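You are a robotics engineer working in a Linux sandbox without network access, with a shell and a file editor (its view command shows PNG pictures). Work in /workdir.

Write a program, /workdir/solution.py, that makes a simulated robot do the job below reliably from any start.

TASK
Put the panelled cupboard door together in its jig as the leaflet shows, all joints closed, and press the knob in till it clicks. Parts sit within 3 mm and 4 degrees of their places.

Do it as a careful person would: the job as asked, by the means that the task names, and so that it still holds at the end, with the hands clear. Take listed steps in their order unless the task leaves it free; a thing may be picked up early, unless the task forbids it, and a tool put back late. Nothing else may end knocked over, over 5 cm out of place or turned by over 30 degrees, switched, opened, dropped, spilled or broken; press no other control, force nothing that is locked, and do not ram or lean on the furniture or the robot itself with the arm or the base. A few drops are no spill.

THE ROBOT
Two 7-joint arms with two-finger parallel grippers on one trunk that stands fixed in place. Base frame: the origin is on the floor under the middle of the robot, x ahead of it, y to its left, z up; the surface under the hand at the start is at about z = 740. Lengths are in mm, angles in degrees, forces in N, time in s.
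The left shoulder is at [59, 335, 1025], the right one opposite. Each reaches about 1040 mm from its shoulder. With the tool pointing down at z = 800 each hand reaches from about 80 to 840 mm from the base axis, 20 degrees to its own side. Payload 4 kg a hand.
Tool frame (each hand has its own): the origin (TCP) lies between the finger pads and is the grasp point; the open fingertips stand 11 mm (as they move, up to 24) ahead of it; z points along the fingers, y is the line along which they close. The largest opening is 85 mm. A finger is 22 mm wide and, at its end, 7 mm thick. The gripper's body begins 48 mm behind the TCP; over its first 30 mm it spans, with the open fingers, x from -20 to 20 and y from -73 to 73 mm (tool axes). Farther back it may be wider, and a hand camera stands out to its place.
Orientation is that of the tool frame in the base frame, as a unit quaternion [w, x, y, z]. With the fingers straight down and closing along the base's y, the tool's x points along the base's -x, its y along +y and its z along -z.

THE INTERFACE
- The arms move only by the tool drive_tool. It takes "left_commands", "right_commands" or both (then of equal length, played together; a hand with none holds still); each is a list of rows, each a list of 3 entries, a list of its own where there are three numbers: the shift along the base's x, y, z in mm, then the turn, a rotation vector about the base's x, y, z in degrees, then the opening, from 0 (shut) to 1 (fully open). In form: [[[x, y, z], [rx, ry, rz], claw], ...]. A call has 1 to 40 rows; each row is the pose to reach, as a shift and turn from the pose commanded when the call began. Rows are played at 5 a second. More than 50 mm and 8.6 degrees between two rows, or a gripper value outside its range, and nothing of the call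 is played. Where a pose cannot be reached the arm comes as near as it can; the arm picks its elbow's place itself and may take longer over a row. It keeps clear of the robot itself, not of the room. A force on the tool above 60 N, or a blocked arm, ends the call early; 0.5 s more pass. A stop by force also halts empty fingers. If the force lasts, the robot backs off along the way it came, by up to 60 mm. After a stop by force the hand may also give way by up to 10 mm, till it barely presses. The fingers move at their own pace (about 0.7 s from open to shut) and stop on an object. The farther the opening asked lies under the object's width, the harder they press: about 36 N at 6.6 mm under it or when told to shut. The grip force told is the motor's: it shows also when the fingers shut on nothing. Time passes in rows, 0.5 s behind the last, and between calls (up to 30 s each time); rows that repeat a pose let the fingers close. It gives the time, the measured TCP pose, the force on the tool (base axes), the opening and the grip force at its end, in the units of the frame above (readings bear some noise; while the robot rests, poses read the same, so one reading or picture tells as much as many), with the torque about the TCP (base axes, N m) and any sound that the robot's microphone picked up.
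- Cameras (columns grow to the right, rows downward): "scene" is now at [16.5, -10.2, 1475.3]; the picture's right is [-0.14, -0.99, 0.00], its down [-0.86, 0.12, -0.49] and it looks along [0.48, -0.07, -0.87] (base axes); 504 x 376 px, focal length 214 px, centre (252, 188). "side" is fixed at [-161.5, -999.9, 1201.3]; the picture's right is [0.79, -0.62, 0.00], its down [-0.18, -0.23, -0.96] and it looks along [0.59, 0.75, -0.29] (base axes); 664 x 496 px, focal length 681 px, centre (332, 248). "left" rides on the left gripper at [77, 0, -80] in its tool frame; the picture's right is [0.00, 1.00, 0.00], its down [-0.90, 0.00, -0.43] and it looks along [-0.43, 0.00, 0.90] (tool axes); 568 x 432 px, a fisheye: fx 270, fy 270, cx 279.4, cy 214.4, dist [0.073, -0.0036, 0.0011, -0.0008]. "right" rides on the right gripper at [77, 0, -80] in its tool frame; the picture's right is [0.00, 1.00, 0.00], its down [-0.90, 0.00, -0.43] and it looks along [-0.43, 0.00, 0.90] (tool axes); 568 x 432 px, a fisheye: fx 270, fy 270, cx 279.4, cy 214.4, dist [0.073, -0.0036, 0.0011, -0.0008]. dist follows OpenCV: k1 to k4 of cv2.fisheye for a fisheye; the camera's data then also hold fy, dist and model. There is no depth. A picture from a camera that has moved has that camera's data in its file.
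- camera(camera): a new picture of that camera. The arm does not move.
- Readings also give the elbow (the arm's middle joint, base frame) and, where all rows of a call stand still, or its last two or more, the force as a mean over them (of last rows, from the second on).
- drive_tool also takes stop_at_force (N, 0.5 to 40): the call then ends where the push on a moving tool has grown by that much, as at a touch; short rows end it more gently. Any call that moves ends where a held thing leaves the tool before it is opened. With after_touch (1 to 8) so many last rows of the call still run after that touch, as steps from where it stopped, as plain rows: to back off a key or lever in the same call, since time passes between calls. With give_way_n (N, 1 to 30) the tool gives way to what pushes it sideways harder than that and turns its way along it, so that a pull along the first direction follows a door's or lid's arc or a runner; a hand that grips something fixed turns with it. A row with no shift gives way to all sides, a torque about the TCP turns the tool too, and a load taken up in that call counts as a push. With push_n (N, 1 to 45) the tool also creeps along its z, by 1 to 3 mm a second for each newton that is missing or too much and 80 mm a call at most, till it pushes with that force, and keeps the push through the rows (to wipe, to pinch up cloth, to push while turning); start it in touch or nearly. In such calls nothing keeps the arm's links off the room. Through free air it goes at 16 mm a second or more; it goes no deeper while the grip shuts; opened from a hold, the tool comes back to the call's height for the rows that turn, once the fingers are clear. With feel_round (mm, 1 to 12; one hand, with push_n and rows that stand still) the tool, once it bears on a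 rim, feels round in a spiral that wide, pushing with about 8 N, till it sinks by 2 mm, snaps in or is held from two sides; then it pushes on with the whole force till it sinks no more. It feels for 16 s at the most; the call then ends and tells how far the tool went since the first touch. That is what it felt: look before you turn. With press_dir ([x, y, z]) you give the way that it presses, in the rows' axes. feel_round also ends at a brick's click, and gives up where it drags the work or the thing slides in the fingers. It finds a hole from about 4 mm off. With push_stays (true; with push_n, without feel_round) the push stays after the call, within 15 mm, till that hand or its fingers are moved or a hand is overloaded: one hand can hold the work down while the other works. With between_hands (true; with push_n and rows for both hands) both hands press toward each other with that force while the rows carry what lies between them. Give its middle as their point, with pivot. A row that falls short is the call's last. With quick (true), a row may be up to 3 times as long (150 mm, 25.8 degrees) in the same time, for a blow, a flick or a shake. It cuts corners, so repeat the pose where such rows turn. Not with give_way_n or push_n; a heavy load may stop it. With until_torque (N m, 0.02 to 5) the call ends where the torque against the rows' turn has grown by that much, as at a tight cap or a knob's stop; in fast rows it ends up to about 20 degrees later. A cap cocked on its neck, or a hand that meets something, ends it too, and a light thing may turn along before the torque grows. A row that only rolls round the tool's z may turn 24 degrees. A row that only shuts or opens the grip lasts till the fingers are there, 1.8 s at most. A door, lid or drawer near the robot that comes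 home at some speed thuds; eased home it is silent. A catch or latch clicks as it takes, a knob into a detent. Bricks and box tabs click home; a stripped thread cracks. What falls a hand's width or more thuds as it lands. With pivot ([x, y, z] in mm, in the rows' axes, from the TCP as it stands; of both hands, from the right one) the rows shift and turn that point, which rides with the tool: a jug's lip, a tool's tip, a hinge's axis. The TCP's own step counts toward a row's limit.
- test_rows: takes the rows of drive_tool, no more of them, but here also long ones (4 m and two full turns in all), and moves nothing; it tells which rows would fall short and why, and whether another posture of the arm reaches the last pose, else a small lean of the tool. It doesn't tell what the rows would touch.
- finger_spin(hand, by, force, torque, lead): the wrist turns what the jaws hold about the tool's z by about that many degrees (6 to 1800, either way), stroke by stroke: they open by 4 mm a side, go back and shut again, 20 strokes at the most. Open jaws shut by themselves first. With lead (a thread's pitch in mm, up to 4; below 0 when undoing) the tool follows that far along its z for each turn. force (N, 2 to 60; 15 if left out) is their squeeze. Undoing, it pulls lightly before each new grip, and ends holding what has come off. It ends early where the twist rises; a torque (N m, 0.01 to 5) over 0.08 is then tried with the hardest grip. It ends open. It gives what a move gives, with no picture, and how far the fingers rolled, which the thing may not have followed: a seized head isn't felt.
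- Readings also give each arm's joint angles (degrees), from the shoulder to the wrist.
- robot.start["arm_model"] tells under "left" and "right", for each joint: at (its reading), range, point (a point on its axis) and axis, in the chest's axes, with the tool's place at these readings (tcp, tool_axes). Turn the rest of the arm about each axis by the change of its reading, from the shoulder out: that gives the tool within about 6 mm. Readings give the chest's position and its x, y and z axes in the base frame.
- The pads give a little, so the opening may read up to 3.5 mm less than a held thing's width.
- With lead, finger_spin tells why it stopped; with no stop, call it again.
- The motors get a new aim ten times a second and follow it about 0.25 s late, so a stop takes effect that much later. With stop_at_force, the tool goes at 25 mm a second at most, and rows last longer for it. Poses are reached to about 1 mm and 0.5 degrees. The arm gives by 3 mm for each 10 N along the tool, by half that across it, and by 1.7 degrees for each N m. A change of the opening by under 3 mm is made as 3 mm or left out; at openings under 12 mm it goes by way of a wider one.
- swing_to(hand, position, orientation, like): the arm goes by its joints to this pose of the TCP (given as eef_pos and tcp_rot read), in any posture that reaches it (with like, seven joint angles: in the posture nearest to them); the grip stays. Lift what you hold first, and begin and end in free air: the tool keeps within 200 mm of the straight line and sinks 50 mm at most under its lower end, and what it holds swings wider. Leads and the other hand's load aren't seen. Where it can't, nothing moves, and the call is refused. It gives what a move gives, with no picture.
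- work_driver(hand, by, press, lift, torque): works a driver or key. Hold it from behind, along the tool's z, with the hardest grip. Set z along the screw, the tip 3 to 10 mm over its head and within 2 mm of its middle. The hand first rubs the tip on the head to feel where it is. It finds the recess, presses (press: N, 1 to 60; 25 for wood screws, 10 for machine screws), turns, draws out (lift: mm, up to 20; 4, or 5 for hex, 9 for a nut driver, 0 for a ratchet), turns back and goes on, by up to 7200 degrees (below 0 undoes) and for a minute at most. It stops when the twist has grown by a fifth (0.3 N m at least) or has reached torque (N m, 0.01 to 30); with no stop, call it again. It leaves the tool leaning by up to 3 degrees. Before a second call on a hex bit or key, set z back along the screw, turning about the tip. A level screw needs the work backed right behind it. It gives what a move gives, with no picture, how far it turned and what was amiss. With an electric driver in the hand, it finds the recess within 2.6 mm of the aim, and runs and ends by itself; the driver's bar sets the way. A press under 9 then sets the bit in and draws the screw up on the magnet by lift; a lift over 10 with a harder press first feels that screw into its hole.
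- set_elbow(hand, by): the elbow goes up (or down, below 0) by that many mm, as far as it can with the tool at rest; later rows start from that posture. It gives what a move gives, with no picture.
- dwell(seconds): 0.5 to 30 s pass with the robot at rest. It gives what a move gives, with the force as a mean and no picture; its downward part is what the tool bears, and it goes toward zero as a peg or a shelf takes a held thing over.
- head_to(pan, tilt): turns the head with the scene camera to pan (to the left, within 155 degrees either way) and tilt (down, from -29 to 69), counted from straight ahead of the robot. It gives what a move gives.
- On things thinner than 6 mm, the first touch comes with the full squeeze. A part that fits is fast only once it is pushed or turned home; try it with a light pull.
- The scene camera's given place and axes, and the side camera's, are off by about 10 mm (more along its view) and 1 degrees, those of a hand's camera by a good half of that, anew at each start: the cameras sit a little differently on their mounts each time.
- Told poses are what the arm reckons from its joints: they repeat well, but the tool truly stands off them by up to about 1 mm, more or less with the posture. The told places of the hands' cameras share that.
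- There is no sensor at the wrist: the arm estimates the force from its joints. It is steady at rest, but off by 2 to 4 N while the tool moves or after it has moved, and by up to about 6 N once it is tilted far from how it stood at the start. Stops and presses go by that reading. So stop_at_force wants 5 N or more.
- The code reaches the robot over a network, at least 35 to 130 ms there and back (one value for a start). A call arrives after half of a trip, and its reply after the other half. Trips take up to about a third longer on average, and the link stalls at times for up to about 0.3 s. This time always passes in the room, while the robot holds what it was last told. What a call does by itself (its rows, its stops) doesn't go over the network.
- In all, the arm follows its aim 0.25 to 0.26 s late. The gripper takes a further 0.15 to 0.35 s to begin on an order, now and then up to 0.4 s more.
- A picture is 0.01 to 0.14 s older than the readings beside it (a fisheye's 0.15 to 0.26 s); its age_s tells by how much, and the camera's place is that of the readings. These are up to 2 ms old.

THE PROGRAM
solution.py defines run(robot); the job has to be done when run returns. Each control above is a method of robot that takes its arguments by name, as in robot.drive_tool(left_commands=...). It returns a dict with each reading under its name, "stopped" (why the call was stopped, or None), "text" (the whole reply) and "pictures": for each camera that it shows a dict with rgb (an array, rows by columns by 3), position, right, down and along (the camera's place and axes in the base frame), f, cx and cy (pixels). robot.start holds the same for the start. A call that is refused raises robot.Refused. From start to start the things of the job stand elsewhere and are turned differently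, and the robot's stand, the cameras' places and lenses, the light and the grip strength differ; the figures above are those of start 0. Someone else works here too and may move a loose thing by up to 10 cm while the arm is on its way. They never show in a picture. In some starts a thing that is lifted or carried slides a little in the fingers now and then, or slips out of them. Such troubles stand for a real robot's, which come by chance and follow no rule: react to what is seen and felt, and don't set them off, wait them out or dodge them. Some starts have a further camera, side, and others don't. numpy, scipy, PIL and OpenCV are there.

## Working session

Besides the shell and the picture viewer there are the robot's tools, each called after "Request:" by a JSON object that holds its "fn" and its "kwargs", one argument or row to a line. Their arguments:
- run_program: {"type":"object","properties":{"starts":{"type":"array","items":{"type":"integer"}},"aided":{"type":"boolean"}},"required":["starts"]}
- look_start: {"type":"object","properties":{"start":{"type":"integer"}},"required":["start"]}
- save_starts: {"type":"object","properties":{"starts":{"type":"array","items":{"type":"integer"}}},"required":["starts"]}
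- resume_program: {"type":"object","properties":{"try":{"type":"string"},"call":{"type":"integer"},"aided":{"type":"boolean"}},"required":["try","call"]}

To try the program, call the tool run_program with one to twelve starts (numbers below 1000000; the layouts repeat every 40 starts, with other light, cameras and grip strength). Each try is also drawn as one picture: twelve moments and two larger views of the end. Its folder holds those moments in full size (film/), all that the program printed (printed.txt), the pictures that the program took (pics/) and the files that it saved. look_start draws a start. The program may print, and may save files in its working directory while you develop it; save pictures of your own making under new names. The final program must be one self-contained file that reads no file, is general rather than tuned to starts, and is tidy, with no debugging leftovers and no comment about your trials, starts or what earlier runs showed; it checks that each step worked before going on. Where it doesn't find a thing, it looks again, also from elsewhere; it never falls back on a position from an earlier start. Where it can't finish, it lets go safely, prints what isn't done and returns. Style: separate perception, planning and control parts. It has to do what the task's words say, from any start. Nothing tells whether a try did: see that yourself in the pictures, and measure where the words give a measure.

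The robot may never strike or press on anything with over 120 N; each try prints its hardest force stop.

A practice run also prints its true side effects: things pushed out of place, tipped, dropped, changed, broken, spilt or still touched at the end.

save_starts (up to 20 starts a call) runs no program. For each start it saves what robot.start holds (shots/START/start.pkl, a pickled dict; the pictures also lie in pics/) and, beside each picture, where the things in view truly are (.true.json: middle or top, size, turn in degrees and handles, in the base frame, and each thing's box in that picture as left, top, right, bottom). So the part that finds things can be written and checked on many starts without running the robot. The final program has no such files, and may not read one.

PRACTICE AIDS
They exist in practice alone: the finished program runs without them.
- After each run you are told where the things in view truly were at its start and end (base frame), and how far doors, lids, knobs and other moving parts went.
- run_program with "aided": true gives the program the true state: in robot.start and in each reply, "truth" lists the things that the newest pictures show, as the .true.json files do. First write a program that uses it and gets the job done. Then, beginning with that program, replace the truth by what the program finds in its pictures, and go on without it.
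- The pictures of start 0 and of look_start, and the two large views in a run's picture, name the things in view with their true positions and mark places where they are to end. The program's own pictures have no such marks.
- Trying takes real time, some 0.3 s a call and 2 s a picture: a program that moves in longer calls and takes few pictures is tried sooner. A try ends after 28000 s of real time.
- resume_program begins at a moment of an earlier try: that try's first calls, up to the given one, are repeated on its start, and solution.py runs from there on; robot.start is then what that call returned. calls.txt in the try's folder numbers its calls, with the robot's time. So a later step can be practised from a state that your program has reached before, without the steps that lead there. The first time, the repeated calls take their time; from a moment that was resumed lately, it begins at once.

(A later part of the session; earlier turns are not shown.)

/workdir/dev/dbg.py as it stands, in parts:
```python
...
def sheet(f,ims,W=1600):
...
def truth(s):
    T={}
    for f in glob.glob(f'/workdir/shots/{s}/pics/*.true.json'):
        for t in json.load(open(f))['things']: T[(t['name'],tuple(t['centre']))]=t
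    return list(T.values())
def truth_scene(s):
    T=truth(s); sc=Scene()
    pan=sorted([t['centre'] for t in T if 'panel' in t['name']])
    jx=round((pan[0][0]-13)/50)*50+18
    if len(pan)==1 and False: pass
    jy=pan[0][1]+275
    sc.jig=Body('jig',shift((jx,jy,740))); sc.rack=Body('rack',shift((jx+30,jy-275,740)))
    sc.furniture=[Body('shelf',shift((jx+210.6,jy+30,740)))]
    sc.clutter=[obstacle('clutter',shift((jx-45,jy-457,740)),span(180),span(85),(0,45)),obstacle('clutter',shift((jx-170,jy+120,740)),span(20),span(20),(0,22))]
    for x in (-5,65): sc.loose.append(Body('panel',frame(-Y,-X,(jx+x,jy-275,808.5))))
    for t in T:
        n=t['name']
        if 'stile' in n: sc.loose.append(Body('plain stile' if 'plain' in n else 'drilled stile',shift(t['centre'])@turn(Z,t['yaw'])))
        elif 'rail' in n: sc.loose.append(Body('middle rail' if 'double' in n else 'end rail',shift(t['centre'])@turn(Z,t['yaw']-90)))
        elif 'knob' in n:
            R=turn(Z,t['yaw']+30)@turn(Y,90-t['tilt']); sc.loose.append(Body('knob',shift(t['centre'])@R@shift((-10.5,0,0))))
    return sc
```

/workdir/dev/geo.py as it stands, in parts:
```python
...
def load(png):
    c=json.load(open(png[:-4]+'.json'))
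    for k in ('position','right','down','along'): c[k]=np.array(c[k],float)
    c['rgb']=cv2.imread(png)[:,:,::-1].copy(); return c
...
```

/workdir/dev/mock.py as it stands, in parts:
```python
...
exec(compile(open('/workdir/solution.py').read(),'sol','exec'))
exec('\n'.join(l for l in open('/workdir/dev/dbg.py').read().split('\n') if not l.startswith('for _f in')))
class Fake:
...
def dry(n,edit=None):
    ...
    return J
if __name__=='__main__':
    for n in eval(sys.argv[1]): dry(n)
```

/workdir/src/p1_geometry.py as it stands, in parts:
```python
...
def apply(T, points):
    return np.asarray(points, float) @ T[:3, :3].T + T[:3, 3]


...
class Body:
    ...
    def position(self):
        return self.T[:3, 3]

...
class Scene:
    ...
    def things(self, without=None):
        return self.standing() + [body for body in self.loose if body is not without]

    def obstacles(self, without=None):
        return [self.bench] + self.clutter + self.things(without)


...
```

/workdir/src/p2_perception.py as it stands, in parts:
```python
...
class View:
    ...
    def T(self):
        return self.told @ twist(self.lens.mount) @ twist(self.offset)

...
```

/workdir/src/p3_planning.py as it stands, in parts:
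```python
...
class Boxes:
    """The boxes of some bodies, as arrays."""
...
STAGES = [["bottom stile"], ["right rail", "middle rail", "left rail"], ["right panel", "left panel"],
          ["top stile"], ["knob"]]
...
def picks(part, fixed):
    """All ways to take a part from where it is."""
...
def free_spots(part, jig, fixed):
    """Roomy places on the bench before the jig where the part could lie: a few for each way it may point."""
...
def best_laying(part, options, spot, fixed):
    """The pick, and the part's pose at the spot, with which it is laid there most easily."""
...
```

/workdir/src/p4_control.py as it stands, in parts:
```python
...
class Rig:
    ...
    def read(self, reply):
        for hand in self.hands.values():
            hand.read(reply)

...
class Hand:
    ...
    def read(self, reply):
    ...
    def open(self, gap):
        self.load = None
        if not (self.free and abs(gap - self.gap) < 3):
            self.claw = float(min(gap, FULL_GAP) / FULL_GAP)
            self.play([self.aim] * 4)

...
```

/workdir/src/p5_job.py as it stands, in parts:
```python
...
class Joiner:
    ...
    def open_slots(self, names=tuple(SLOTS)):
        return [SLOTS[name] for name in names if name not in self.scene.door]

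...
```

View /tmp/o.png

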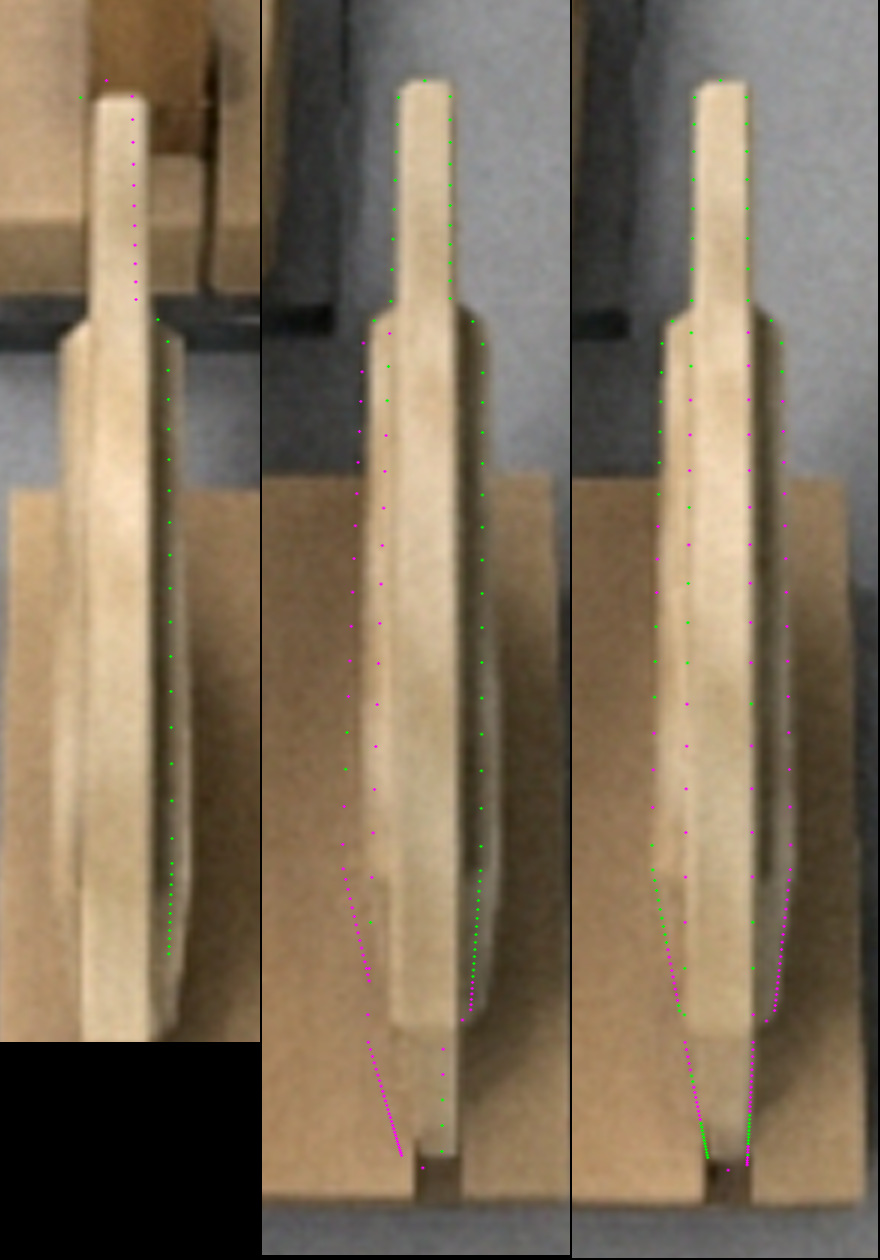

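```bash
cd /workdir && cat > /tmp/c.py <<'EOF'
exec(open('/workdir/dev/mock.py').read().split("if __name__")[0])
import io,contextlib
for n in eval(sys.argv[1]):
    with contextlib.redirect_stdout(io.StringIO()): J=dry(n)
    sc=J.scene; st=[s for s in STAGES if J.open_slots(s)]
    if not st: print(n,'ok'); continue
    slot=J.open_slots(st[0])[0]
    for p in sc.loose:
        if p.kind==slot.kind:
            o=picks(p,Boxes(sc.obstacles(p)))
            others=[b for b in sc.obstacles(p) if b is not sc.bench]
            sp=free_spots(p,sc.jig,Boxes(others))
            print(n,slot.name,p.position.round(),p.T[:3,0].round(2),'jig',sc.jig.position[:2],'picks',len(o),[round(x.cost,1) for x in o[:3]],'spots',len(sp),'lay',[round(best_laying(p,o[:30],s,Boxes(sc.obstacles(p)))[0],1) for w,s in sp[:6]])
EOF
(python /tmp/c.py "[1,2,4,5,6,7,8,9,10,11]" > /tmp/m1.txt 2>&1 & python /tmp/c.py "[14,16,18,22,23,25,27,28,30,36,37]" > /tmp/m2.txt 2>&1; wait); cat /tmp/m1.txt /tmp/m2.txt | sed 's/np.float64//g' | cut -c1-220
```

```text
1 knob [566. 150. 754.] [ 0.02 -0.93  0.37] jig [618.  10.] picks 0 [] spots 36 lay [inf, inf, inf, inf, inf, inf]
2 right rail [ 442. -427.  750.] [-1.    0.02  0.  ] jig [618. -90.] picks 0 [] spots 36 lay [inf, inf, inf, inf, inf, inf]
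4 left panel [ 783. -265.  808.] [ 0. -1.  0.] jig [718.  10.] picks 104 [(1.4), (1.4), (1.4)] spots 36 lay [inf, inf, inf, inf, inf, inf]
5 knob [428. 122. 754.] [ 0.87 -0.43 -0.24] jig [618. -40.] picks 0 [] spots 36 lay [inf, inf, inf, inf, inf, inf]
6 left rail [ 828. -105.  750.] [-0.07  1.    0.  ] jig [668. -40.] picks 0 [] spots 36 lay [inf, inf, inf, inf, inf, inf]
7 knob [553.  45. 754.] [-0.19  0.95 -0.24] jig [618. -40.] picks 0 [] spots 36 lay [inf, inf, inf, inf, inf, inf]
8 left rail [815.  89. 750.] [ 0.09 -1.    0.  ] jig [668.  60.] picks 0 [] spots 36 lay [inf, inf, inf, inf, inf, inf]
9 middle rail [ 796. -145.  750.] [ 0.36 -0.93  0.  ] jig [618. -40.] picks 0 [] spots 36 lay [inf, inf, inf, inf, inf, inf]
10 middle rail [ 779. -101.  750.] [ 0.02 -1.    0.  ] jig [618. -90.] picks 0 [] spots 36 lay [inf, inf, inf, inf, inf, inf]
11 knob [631.  13. 754.] [ 0.44 -0.86 -0.24] jig [568.  10.] picks 0 [] spots 36 lay [inf, inf, inf, inf, inf, inf]
14 left rail [ 844. -285.  750.] [-0.09  1.    0.  ] jig [668.  10.] picks 0 [] spots 36 lay [inf, inf, inf, inf, inf, inf]
16 left panel [ 783. -265.  808.] [ 0. -1.  0.] jig [718.  10.] picks 104 [(1.4), (1.4), (1.4)] spots 36 lay [inf, inf, inf, inf, inf, inf]
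18 knob [506.  86. 754.] [ 0.28 -0.93 -0.24] jig [568.  10.] picks 0 [] spots 36 lay [inf, inf, inf, inf, inf, inf]
22 knob [740. 196. 754.] [-0.44 -0.86 -0.24] jig [668.  60.] picks 0 [] spots 36 lay [inf, inf, inf, inf, inf, inf]
23 right rail [ 429. -370.  750.] [-1.    0.05  0.  ] jig [568. -40.] picks 0 [] spots 36 lay [inf, inf, inf, inf, inf, inf]
25 right rail [ 544. -421.  750.] [ 1.   -0.09  0.  ] jig [718. -90.] picks 0 [] spots 36 lay [inf, inf, inf, inf, inf, inf]
27 left rail [ 825. -362.  750.] [0.09 1.   0.  ] jig [668. -90.] picks 0 [] spots 36 lay [inf, inf, inf, inf, inf, inf]
28 middle rail [ 752. -108.  750.] [-0.34 -0.94  0.  ] jig [568.  10.] picks 0 [] spots 36 lay [inf, inf, inf, inf, inf, inf]
30 right rail [ 477. -372.  750.] [-1.    0.09  0.  ] jig [618. -40.] picks 0 [] spots 36 lay [inf, inf, inf, inf, inf, inf]
36 right rail [ 502. -264.  750.] [-0.98 -0.17  0.  ] jig [668.  60.] picks 0 [] spots 36 lay [inf, inf, inf, inf, inf, inf]
37 knob [687.  72. 754.] [ 0.57 -0.78 -0.24] jig [618. -90.] picks 0 [] spots 36 lay [inf, inf, inf, inf, inf, inf]
```

```bash
cd /workdir && cat > dev/maps.py <<'EOF'
exec(open('/workdir/dev/dbg.py').read())
import sys
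def draw(sc,label='',s=0.55,extra=()):
    H,W=int(680*s),int(1150*s); im=np.full((H,W,3),235,np.uint8)
    def px(p): return np.column_stack([(520-p[:,1])*s,(980-p[:,0])*s]).astype(np.int32)
    for b in sc.clutter+sc.things()+list(extra):
        col={'clutter':(230,200,60),'shelf':(190,190,190),'jig':(120,120,120),'rack':(200,170,120),'knob':(200,0,0),'hand':(0,0,255)}.get(b.kind,(170,110,50))
        for lo,hi in b.shape.boxes:
            c=apply(b.T,list(itertools.product(*zip(lo,hi)))); h=cv2.convexHull(px(c))
            cv2.fillPoly(im,[h],col); cv2.polylines(im,[h],True,(0,0,0),1)
    cv2.putText(im,label,(5,H-8),0,0.7,(0,0,200),2); return im
if __name__=='__main__':
    sheet('/tmp/o.png',[draw(truth_scene(n),str(n)) for n in eval(sys.argv[1])],W=1950)
EOF
python dev/maps.py "[1,2,5,6,7,8,9,10,11,14,18,22,23,27,28]"
```

```text
(no output)
```

View /tmp/o.png

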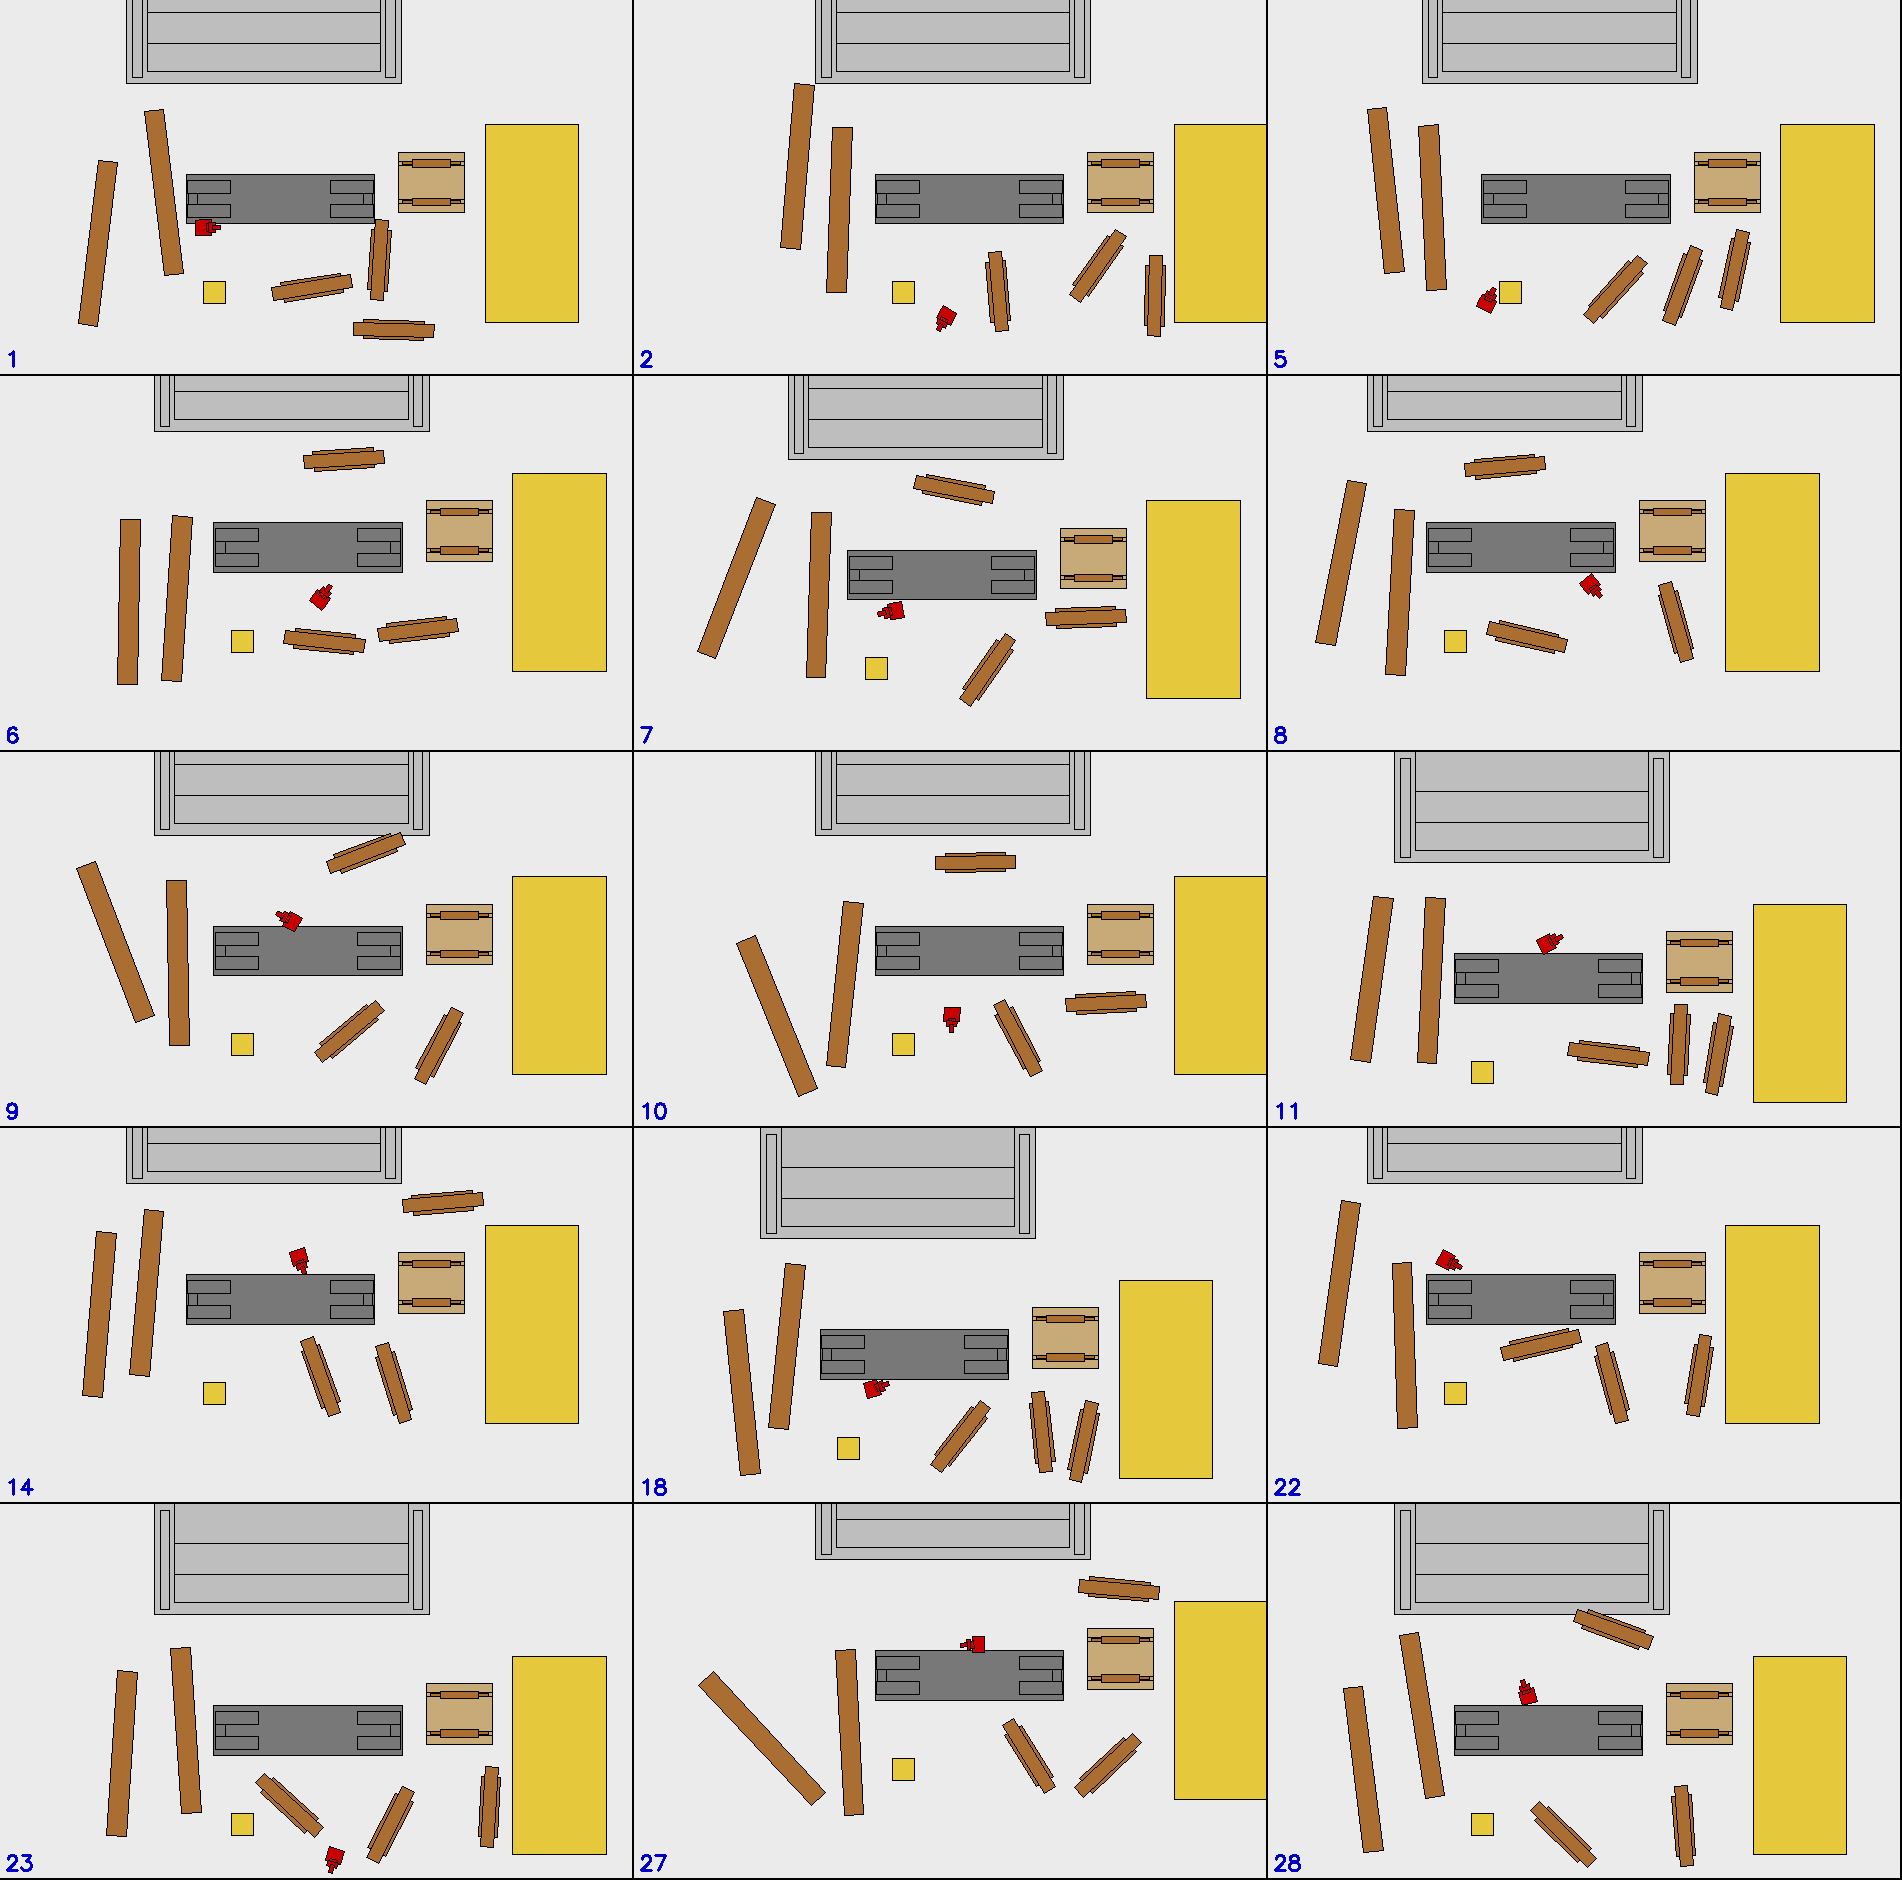

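```bash
cd /workdir && python - <<'EOF'
exec(open('/workdir/dev/dbg.py').read())
ims=[]
for s in [1,5,7,9,11,18,27,37,14,2]:
    best=None
    for f in glob.glob(f'shots/{s}/pics/*.true.json'):
        for t in json.load(open(f))['things']:
            if ('knob' in t['name'] if s not in(14,2) else 'end rail' in t['name'] and (t['centre'][0]>800 or t['centre'][1]<-400)) and 'box' in t:
                b=t['box']; a=(b[2]-b[0])*(b[3]-b[1])
                if best is None or a>best[0]: best=(a,f,b,t)
    a,f,b,t=best; im=cv2.imread(f.replace('.true.json','.png'))[:,:,::-1]
    cx,cy=int((b[0]+b[2])/2),int((b[1]+b[3])/2); r=45 if s not in (14,2) else 70
    c=np.pad(im,((r,r),(r,r),(0,0)))[cy:cy+2*r,cx:cx+2*r]; c=cv2.resize(c,(380,380),interpolation=cv2.INTER_CUBIC).copy()
    cv2.putText(c,f"{s} {f.split('_')[-1][:5]}",(5,20),0,0.7,(255,255,0),2); ims.append(c); print(s,t['centre'],t['yaw'],t.get('tilt'))
sheet('/tmp/o.png',ims,W=1950)
EOF
```

```text
1 [566.0, 140.0, 758.0] -119.0 112
5 [437.0, 118.0, 751.0] -56.0 76
7 [551.0, 55.0, 751.0] 71.0 76
9 [677.0, -2.0, 751.0] 31.0 76
11 [636.0, 4.0, 751.0] -93.0 76
18 [509.0, 76.0, 751.0] -103.0 76
27 [724.0, -95.0, 755.0] 62.0 94
37 [693.0, 64.0, 751.0] -84.0 76
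14 [844.0, -285.0, 750.0] -175.0 0
2 [442.0, -427.0, 750.0] -91.0 0
```

View /tmp/o.png

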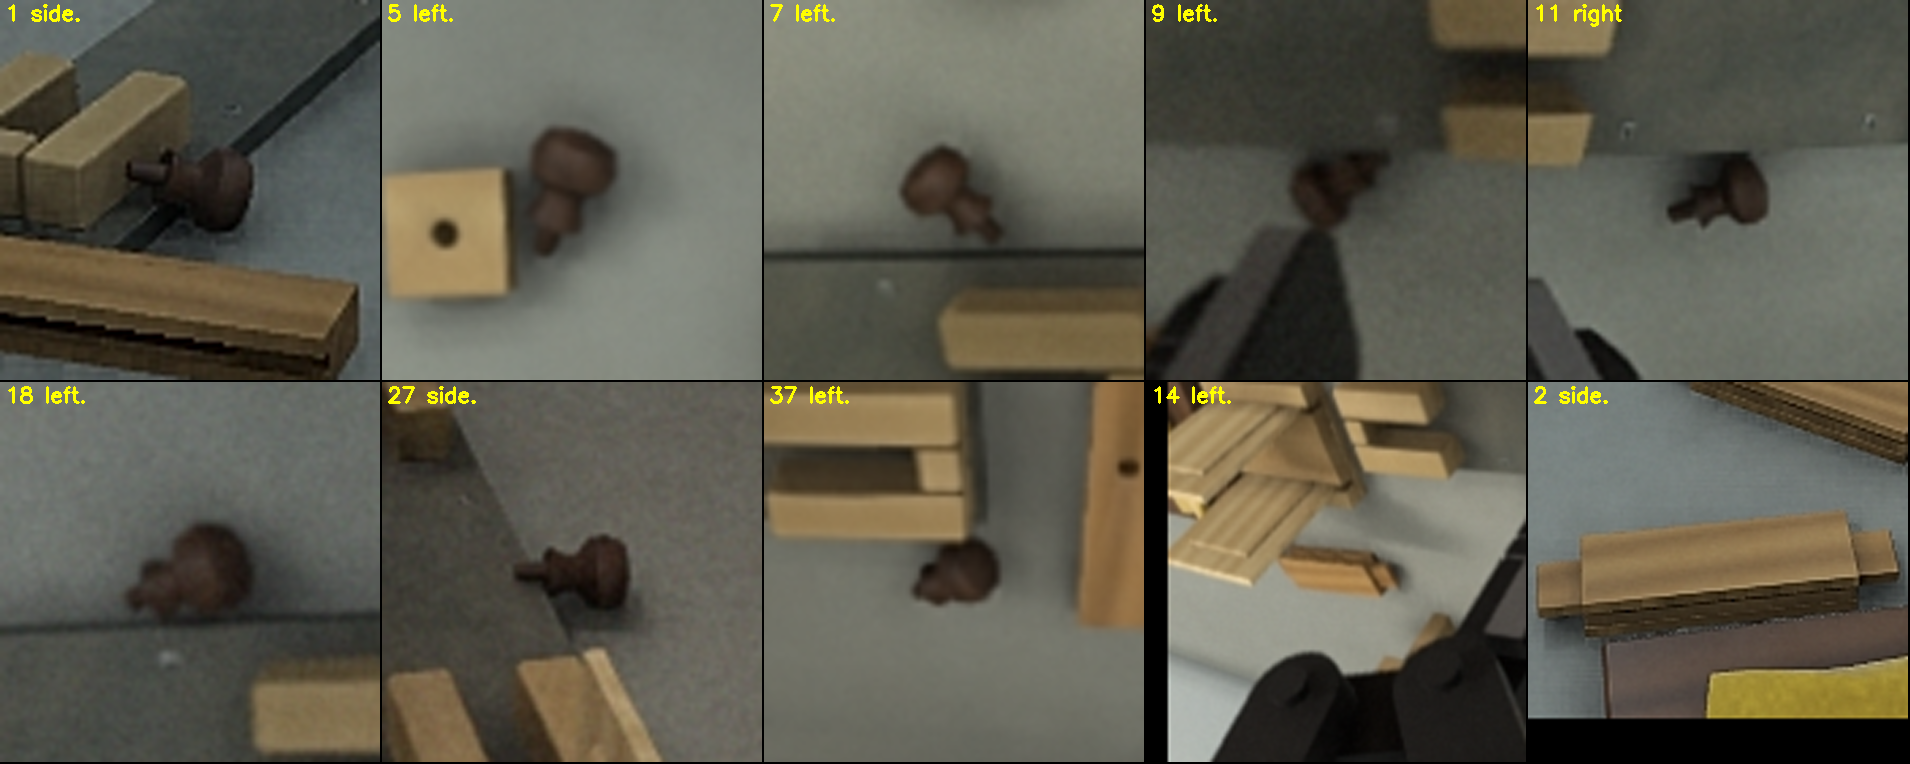

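```bash
cd /workdir && grep -n "TROUBLE the fingers" -B5 -A3 runs/011_start5/log.txt | cut -c1-220; cat > /tmp/b.py <<'EOF'
exec(open('/workdir/dev/dbg.py').read())
import sys
for run in sys.argv[1:]:
    start,tape=pickle.load(open(f'runs/{run}/tape.pkl','rb')); last=start
    for n,(nm,kw,rep) in enumerate(tape,1):
        if isinstance(rep,tuple):
            h=kw['hand']; o='left' if h=='right' else 'right'
            print(run,n,h,'from',np.round(last[h+'_eef_pos']),np.round(last[h+'_joint angles']),'to',np.round(kw['position']),np.round(kw['like']),'other',np.round(last[o+'_eef_pos']),rep[1][:40])
        elif 'left_eef_pos' in rep: last=rep
EOF
python /tmp/b.py 011_start0 011_start2 011_start3 011_start5 | cut -c1-250
```

```text
52-[148] CONFIRMED bottom stile [-0.13  0.18 -0.26] [-0.11  0.77 -0.15] 0.93 399
53-[148] INSTALL middle rail 0.0
54-[148] TAKE middle rail [ 454.77 -112.25  750.  ] -1 cost 0.0 toolz [-0.53  0.47 -0.71]
55-[155]   place [-0.55  1.28 -0.  ] [-0.   -0.    0.08] match 1.00 132
56-[157]   feel right (10,) False went [  0.6   0.2 -34.1] left [-0.53 -0.16  0.23] F [-1.4  3.2 -1. ]
57:[160] TROUBLE the fingers did not shut on the middle rail (last fit 1.00 132)
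58-[189]   stock panel [ 614.7 -314.8  808.5] [ 0. -1.  0.] [-0.01  0.    1.  ]
59-[189]   stock panel [ 684.14 -314.07  808.47] [-0. -1.  0.] [-0.  0.  1.]
60-[189]   stock drilled stile [601.34 221.3  750.  ] [-1.   -0.05  0.  ] [ 0.05 -1.   -0.  ]
011_start3 184 left from [ 386. -172.  801.] [ 19.  54. -30. 102. 114. -19. -51.] to [ 490. -135.  908.] [ 29.  39. -37. 104.  92.  33.  39.] other [ 400. -480. 1050.] it found no way there; nothing moved
011_start3 185 left from [ 386. -172.  801.] [ 19.  54. -30. 102. 114. -19. -51.] to [ 487. -240.  904.] [ 44.  42. -19.  94.  94.  16.  11.] other [ 400. -480. 1050.] it found no way there; nothing moved
011_start3 186 left from [ 386. -172.  801.] [ 19.  54. -30. 102. 114. -19. -51.] to [ 432. -182.  877.] [ 27.  45. -44. 104.  96.  29.  28.] other [ 400. -480. 1050.] it found no way there; nothing moved
011_start3 187 left from [ 386. -172.  801.] [ 19.  54. -30. 102. 114. -19. -51.] to [ 540. -265. 1023.] [ 26.  46. -31. 101.   8. -37. -82.] other [ 400. -480. 1050.] it found no way there; nothing moved
011_start3 188 left from [ 386. -172.  801.] [ 19.  54. -30. 102. 114. -19. -51.] to [687. 290. 964.] [-27.  35. -47.  99.  64.  29.  45.] other [ 400. -480. 1050.] it found no way there; nothing moved
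011_start3 189 left from [ 386. -172.  801.] [ 19.  54. -30. 102. 114. -19. -51.] to [686. 259. 961.] [-31.  40. -56.  99.  69.  31.  39.] other [ 400. -480. 1050.] it found no way there; nothing moved
011_start3 190 left from [ 386. -172.  801.] [ 19.  54. -30. 102. 114. -19. -51.] to [691. 269. 963.] [-13.  32. -31.  98.  55.  25.  41.] other [ 400. -480. 1050.] it found no way there; nothing moved
011_start3 191 left from [ 386. -172.  801.] [ 19.  54. -30. 102. 114. -19. -51.] to [681. 226. 949.] [-31.  45. -62.  99.  74.  34.  34.] other [ 400. -480. 1050.] it found no way there; nothing moved
011_start5 115 right from [ 534. -395.  846.] [-40.  34. -20. 123. 102. -18.  45.] to [ 540. -488.  839.] [-34.  37. -26. 103.  33.  36.  32.] other [ 413. -101. 1016.] it found no way there; nothing moved
```

```bash
cd /workdir && wc -l src/*.py && cat src/p1_geometry.py
```

```text
   342 src/p1_geometry.py
   552 src/p2_perception.py
   653 src/p3_planning.py
   239 src/p4_control.py
   464 src/p5_job.py
  2250 total
"""Assemble the panelled cupboard door in its jig and press the knob in.

Sections: geometry and models, perception, planning, control, the job.
Lengths are in mm, angles in degrees, forces in N.  Poses are 4 x 4 matrices.
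"""
import itertools
from functools import lru_cache

import cv2
import numpy as np
from scipy import ndimage
from scipy.spatial import ConvexHull
from scipy.spatial.transform import Rotation

# =============================================================================
# Geometry and models
# =============================================================================

X, Y, Z = np.eye(3)


class Trouble(Exception):
    """A step did not work out."""


def unit(v):
    v = np.asarray(v, float)
    return v / (np.linalg.norm(v, axis=-1, keepdims=True) + 1e-12)


def pose(rotation, position=(0, 0, 0)):
    T = np.eye(4)
    T[:3, :3], T[:3, 3] = rotation, position
    return T


def frame(x, z, position=(0, 0, 0)):
    """The pose with this z axis whose x axis comes nearest to the given one."""
    z = unit(z)
    y = unit(np.cross(z, x))
    return pose(np.column_stack([np.cross(y, z), y, z]), position)


def shift(vector):
    return pose(np.eye(3), vector)


def twist(six):
    return pose(Rotation.from_rotvec(np.array(six[3:], float), degrees=True).as_matrix(), six[:3])


def turn(axis, angle):
    return twist(np.r_[0, 0, 0, unit(axis) * angle])


def inv(T):
    return pose(T[:3, :3].T, -T[:3, :3].T @ T[:3, 3])


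def apply(T, points):
    return np.asarray(points, float) @ T[:3, :3].T + T[:3, 3]


def about(point, T):
    """The rotation T carried out about a point."""
    return shift(point) @ T @ shift(-np.asarray(point))


def step_between(A, B):
    """Shift and rotation vector (base axes) that take pose A to pose B."""
    return B[:3, 3] - A[:3, 3], Rotation.from_matrix(B[:3, :3] @ A[:3, :3].T).as_rotvec(degrees=True)


def distance(A, B):
    """How far two poses are apart, as (mm, degrees)."""
    return tuple(float(np.linalg.norm(v)) for v in step_between(A, B))


def between(A, B, shares):
    """Poses along the straight way from A to B."""
    move, spin = step_between(A, B)
    shares = np.asarray(shares, float)[:, None]
    poses = np.tile(np.eye(4), (len(shares), 1, 1))
    poses[:, :3, :3] = Rotation.from_rotvec(shares * spin, degrees=True).as_matrix() @ A[:3, :3]
    poses[:, :3, 3] = A[:3, 3] + shares * move
    return poses


def along_path(path, step, angle):
    """The poses of a path, at most so far apart, without its first."""
    pieces = []
    for A, B in zip(path, path[1:]):
        length, swing = distance(A, B)
        count = max(1, int(np.ceil(max(length / step, swing / angle))))
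        pieces.append(between(A, B, np.arange(1, count + 1) / count))
    return np.concatenate(pieces)


class Solid:
    """A convex piece of a thing."""

    def __init__(self, vertices, material="wood"):
        self.vertices, self.material = np.asarray(vertices, float), material
        self.hull = ConvexHull(self.vertices)
        self.planes = np.unique(self.hull.equations.round(6), axis=0)

    def edges(self):
        """Each edge as its two ends and the normals of its two faces."""
        normals = self.hull.equations[:, :3]
        for i, (corners, neighbours) in enumerate(zip(self.hull.simplices, self.hull.neighbors)):
            for k, j in enumerate(neighbours):
                if j > i and normals[i] @ normals[j] < 0.9999:
                    yield (*self.vertices[np.delete(corners, k)], normals[i], normals[j])

    def holds(self, points):
        return (points @ self.planes[:, :3].T + self.planes[:, 3]).max(1) < 0

    def hides(self, points, eye, margin=0.0):
        """Which of the points lie behind this solid as seen from the eye."""
        here = points @ self.planes[:, :3].T + self.planes[:, 3] - margin
        there = self.planes[:, :3] @ eye + self.planes[:, 3] - margin
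        share = here / (here - there + 1e-9)
        enters = np.where(here > 0, np.where(there > 0, 2, share), 0).max(1)
        leaves = np.where((there > 0) & (here <= 0), share, 1).min(1)
        return enters < leaves


def block(xs, ys, zs, chamfer=0.0, material="wood"):
    corners = np.array(list(itertools.product(xs, ys, zs)), float)
    inward = np.sign(corners.mean(0) - corners) * chamfer
    return Solid(np.concatenate([corners + inward * (1 - axis) for axis in (X, Y, Z)]), material)


def turned(profile):
    """A solid of revolution about x, from (x, radius) pairs."""
    angles = np.radians(np.arange(0, 360, 15))
    return Solid([(x, r * np.cos(a), r * np.sin(a)) for x, r in profile for a in angles])


def span(half, middle=0.0):
    return middle - half, middle + half


class Shape:
    """Solids for seeing a thing, and boxes (low corner, high corner) for keeping clear of it."""

    def __init__(self, solids, boxes=None, spacing=4.0, rings=(), has_edges=True):
        self.solids = solids
        if boxes is None:
            boxes = [(s.vertices.min(0), s.vertices.max(0)) for s in solids]
        self.boxes = np.array(boxes, float)
        self.radius = max(np.linalg.norm(s.vertices, axis=1).max() for s in solids)
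        self.skin = np.concatenate([box_skin(low, high, 9.0) for low, high in self.boxes])
        if has_edges:
            rows = [self.sample(solid, spacing) for solid in solids] + list(rings)
            self.points, self.tangents, self.left, self.right = np.concatenate(rows).transpose(1, 0, 2)
            bend = (self.left * self.right).sum(1)
            self.creases = (bend < 0.3) | (bend > 0.99999)

    def sample(self, solid, spacing):
        """Points on the outer edges of a solid, with their tangents and face normals."""
        rows = []
        for a, b, left, right in solid.edges():
            length = np.linalg.norm(b - a)
            count = max(1, round(length / spacing)) if length > 1.5 else 0
            rows += [(a + (b - a) * (k + 0.5) / count, unit(b - a), left, right) for k in range(count)]
        rows = np.array(rows)
        point, left, right = rows[:, 0], rows[:, 2], rows[:, 3]
        keep = np.ones(len(rows), bool)
        for other in self.solids:
            if other is not solid and other.material == solid.material:
                for probe in (unit(left - right), unit(right - left), left, right):
                    keep &= ~other.holds(point + 0.3 * probe - 0.02 * (left + right))
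        return rows[keep]


def box_skin(low, high, spacing):
    """Points that cover the surface of a box."""
    axes = [np.linspace(a, b, int(np.ceil((b - a) / spacing)) + 1) for a, b in zip(low, high)]
    points = np.stack(np.meshgrid(*axes), -1).reshape(-1, 3)
    return points[(np.isclose(points, low) | np.isclose(points, high)).any(1)]


def ring(centre, radius, up):
    """Edge samples round the mouth of a hole that is bored along z."""
    angles = np.radians(np.arange(0, 360, 18))
    return np.array([(np.add(centre, radius * np.array([np.cos(a), np.sin(a), 0])),
                      (-np.sin(a), np.cos(a), 0), up, up) for a in angles], float)


class Body:
    """A thing of some shape at some pose."""

    def __init__(self, kind, T, shape=None):
        self.kind, self.T = kind, T
        self.shape = shape or SHAPES[kind]

    @property
    def position(self):
        return self.T[:3, 3]

    def at(self, T):
        return Body(self.kind, T, self.shape)


# Stiles and rails have x along their length, y across it toward the groove, z through their
# thickness.  A panel has x across, y upward.  The knob has x from its head toward its pin.
WIDTH, THICKNESS = 36.0, 20.0
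STILE_LENGTH, RAIL_LENGTH, RAIL_PITCH = 300.0, 110.0, 132.0
GROOVE_WIDTH, GROOVE_DEPTH = 7.6, 6.0
TENON_LENGTH, TENON_WIDTH, TENON_THICKNESS = 18.0, 23.7, 6.4
PANEL_WIDTH, PANEL_HEIGHT, PANEL_EDGE, PANEL_FIELD = 106.0, 121.0, 5.8, 13.8
HOLE_PLACE, HOLE_RADIUS = np.array([66.0, -3.0, THICKNESS / 2]), 3.7
HEAD_RADIUS, COLLAR, PIN_TIP = 14.4, 19.7, 31.5
PLATE, JIG_TOP = 12.0, 37.2
RACK_FLOOR, RACK_TOP, RACK_PITCH = 8.0, 21.8, 70.0
EASED = 0.15  # the bars' arrises are eased, so that their outlines look this much smaller


def grooved_bar(length, grooves):
    xs, edge, face = span(length / 2 - EASED), WIDTH / 2 - EASED, THICKNESS / 2 - EASED
    core = (-edge + GROOVE_DEPTH * (grooves > 1), edge - GROOVE_DEPTH * (grooves > 0))
    return [block(xs, span(edge), (GROOVE_WIDTH / 2, face)),
            block(xs, span(edge), (-face, -GROOVE_WIDTH / 2)),
            block(xs, core, span(GROOVE_WIDTH / 2))]


def stile_shape(grooves, drilled=False):
    half = np.array([STILE_LENGTH, WIDTH, THICKNESS]) / 2
    return Shape(grooved_bar(STILE_LENGTH, grooves), [(-half, half)], 5.0,
                 [ring(HOLE_PLACE, HOLE_RADIUS, Z)] * drilled)


def rail_shape(grooves):
    half = np.array([RAIL_LENGTH, WIDTH, THICKNESS]) / 2
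    tenons = np.array([half[0] + TENON_LENGTH - EASED, TENON_WIDTH / 2, TENON_THICKNESS / 2])
    ends = [block(xs, span(tenons[1]), span(tenons[2]), 0.8)
            for xs in ((half[0] - 1.5, tenons[0]), (-tenons[0], 1.5 - half[0]))]
    return Shape(grooved_bar(RAIL_LENGTH, grooves) + ends, [(-half, half), (-tenons, tenons)], 3.0)


def panel_shape():
    return Shape([block(span(PANEL_WIDTH / 2), span(PANEL_HEIGHT / 2), span(PANEL_EDGE / 2), 0.6),
                  block(span(34.1), span(43), span(PANEL_FIELD / 2), 2.3)])


def knob_shape():
    return Shape([turned([(-10.5, 5.5), (-7.9, 12), (0, HEAD_RADIUS), (3.9, 13.1), (8.9, 7)]),
                  turned([(7.9, 7), (13.8, 7)]), turned([(13.8, 7), (17.9, 9.3), (COLLAR, 9.3)]),
                  turned([(COLLAR - 1, 3.7), (PIN_TIP - 1.5, 3.7), (PIN_TIP, 2.4)])], spacing=2.0)


def jig_shape():
    """The jig has its origin on the bench, under the middle of the door, and y along the door."""
    solids, zs = [block(span(44.8), span(171.8), (0, PLATE - 1.8), 0.0, "steel")], (PLATE - 2, JIG_TOP)
    for end in (-1, 1):
        solids.append(block(span(10.4), span(8.6, 159.5 * end), zs, 3.3))
        solids += [block(span(11.65, 22.25 * side), span(39.05, 129.15 * end), zs, 3.3) for side in (-1, 1)]
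    return Shape(solids)


def rack_shape():
    slot = RACK_PITCH / 2
    parts = [span(55), span(slot - 3.55), (slot + 3.55, 55), (-55, -slot - 3.55)]
    heights = [(0, RACK_FLOOR)] + [(RACK_FLOOR, RACK_TOP)] * 3
    return Shape([block(xs, span(60), zs) for xs, zs in zip(parts, heights)])


def shelf_shape():
    """The shelf behind the jig, from the foot of its front edge, with room for the leaflet that leans on it."""
    solids = [block((0, 210), span(250), (62, 78))] + [block((10.4, 190), span(8.6, y), (0, 62)) for y in (-230, 230)]
    leaflet = [((x, -212, low), (210, 212, high)) for x, low, high in ((22, 78, 160), (73, 160, 250), (129, 250, 350))]
    return Shape(solids, [(s.vertices.min(0), s.vertices.max(0)) for s in solids] + leaflet, 10.0)


def obstacle(kind, T, xs, ys, zs):
    return Body(kind, T, Shape([block(xs, ys, zs)], has_edges=False))


def make_shapes():
    return {"stile": stile_shape(0), "plain stile": stile_shape(1), "drilled stile": stile_shape(1, True),
            "rail": rail_shape(0), "end rail": rail_shape(1), "middle rail": rail_shape(2),
            "panel": panel_shape(), "knob": knob_shape(), "jig": jig_shape(), "rack": rack_shape(),
            "shelf": shelf_shape()}


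SHAPES = make_shapes()
BENCH = 740.0


class Scene:
    """What stands where: the jig, things that are not to be touched, loose parts, and the door so far."""

    def __init__(self):
        self.jig = self.rack = None
        self.furniture, self.clutter, self.loose, self.door = [], [], [], {}
        self.bench = obstacle("bench", shift(Z * BENCH), (0, 1400), span(1400), (-200, 0))

    def standing(self):
        return [body for body in (self.jig, self.rack) if body] + self.furniture + list(self.door.values())

    def things(self, without=None):
        return self.standing() + [body for body in self.loose if body is not without]

    def obstacles(self, without=None):
        return [self.bench] + self.clutter + self.things(without)


FULL_GAP = 85.0
CAMERA = frame(Y, (-0.43, 0, 0.90), (77, 0, -80))
DOWN = frame(-X, -Z)


def fingertip(gap):
    """How far the fingertips stand ahead of the TCP: the linkage moves them out as it shuts."""
    return np.sqrt(57.5 ** 2 - (gap / 2 - 5.5) ** 2) - 33.0


def finger_boxes(gap):
    tip, inner, boxes = fingertip(gap), gap / 2, []
    for half_x, (y0, y1), (z0, z1) in (
            (11, (inner, inner + 7.5), (tip - 7, tip)),
            (11, (inner, inner + 11), (tip - 20, tip - 7)),
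            (11, (inner, inner + 14), (tip - 39, tip - 20)),
            (17, (inner, inner + 33), (tip - 60, tip - 39)),
            (20, (min(inner, 14), 58 + gap * 0.18), (-108, tip - 60))):
        boxes += [((-half_x, y0, z0), (half_x, y1, z1)), ((-half_x, -y1, z0), (half_x, -y0, z1))]
    return boxes


PALM_BOXES = [((-32, -38, -100), (32, 38, -70)), ((-38, -38, -200), (38, 38, -100)),
              ((-60, -22, -130), (-30, 22, -80)), ((30, -46, -195), (84, 46, -125))]
LENS_BOX = ((38, -22, -128), (102, 22, -76))


@lru_cache(maxsize=None)
def hand_shape(gap, own_view=False):
    """The gripper in its tool frame; a hand's own camera does not see its housing."""
    boxes = finger_boxes(gap) + PALM_BOXES[:3]
    if not own_view:
        boxes += [PALM_BOXES[3], LENS_BOX, ((-44, -44, -350), (44, 44, -200))]
    return Shape([block(*zip(low, high)) for low, high in boxes], has_edges=False)
```

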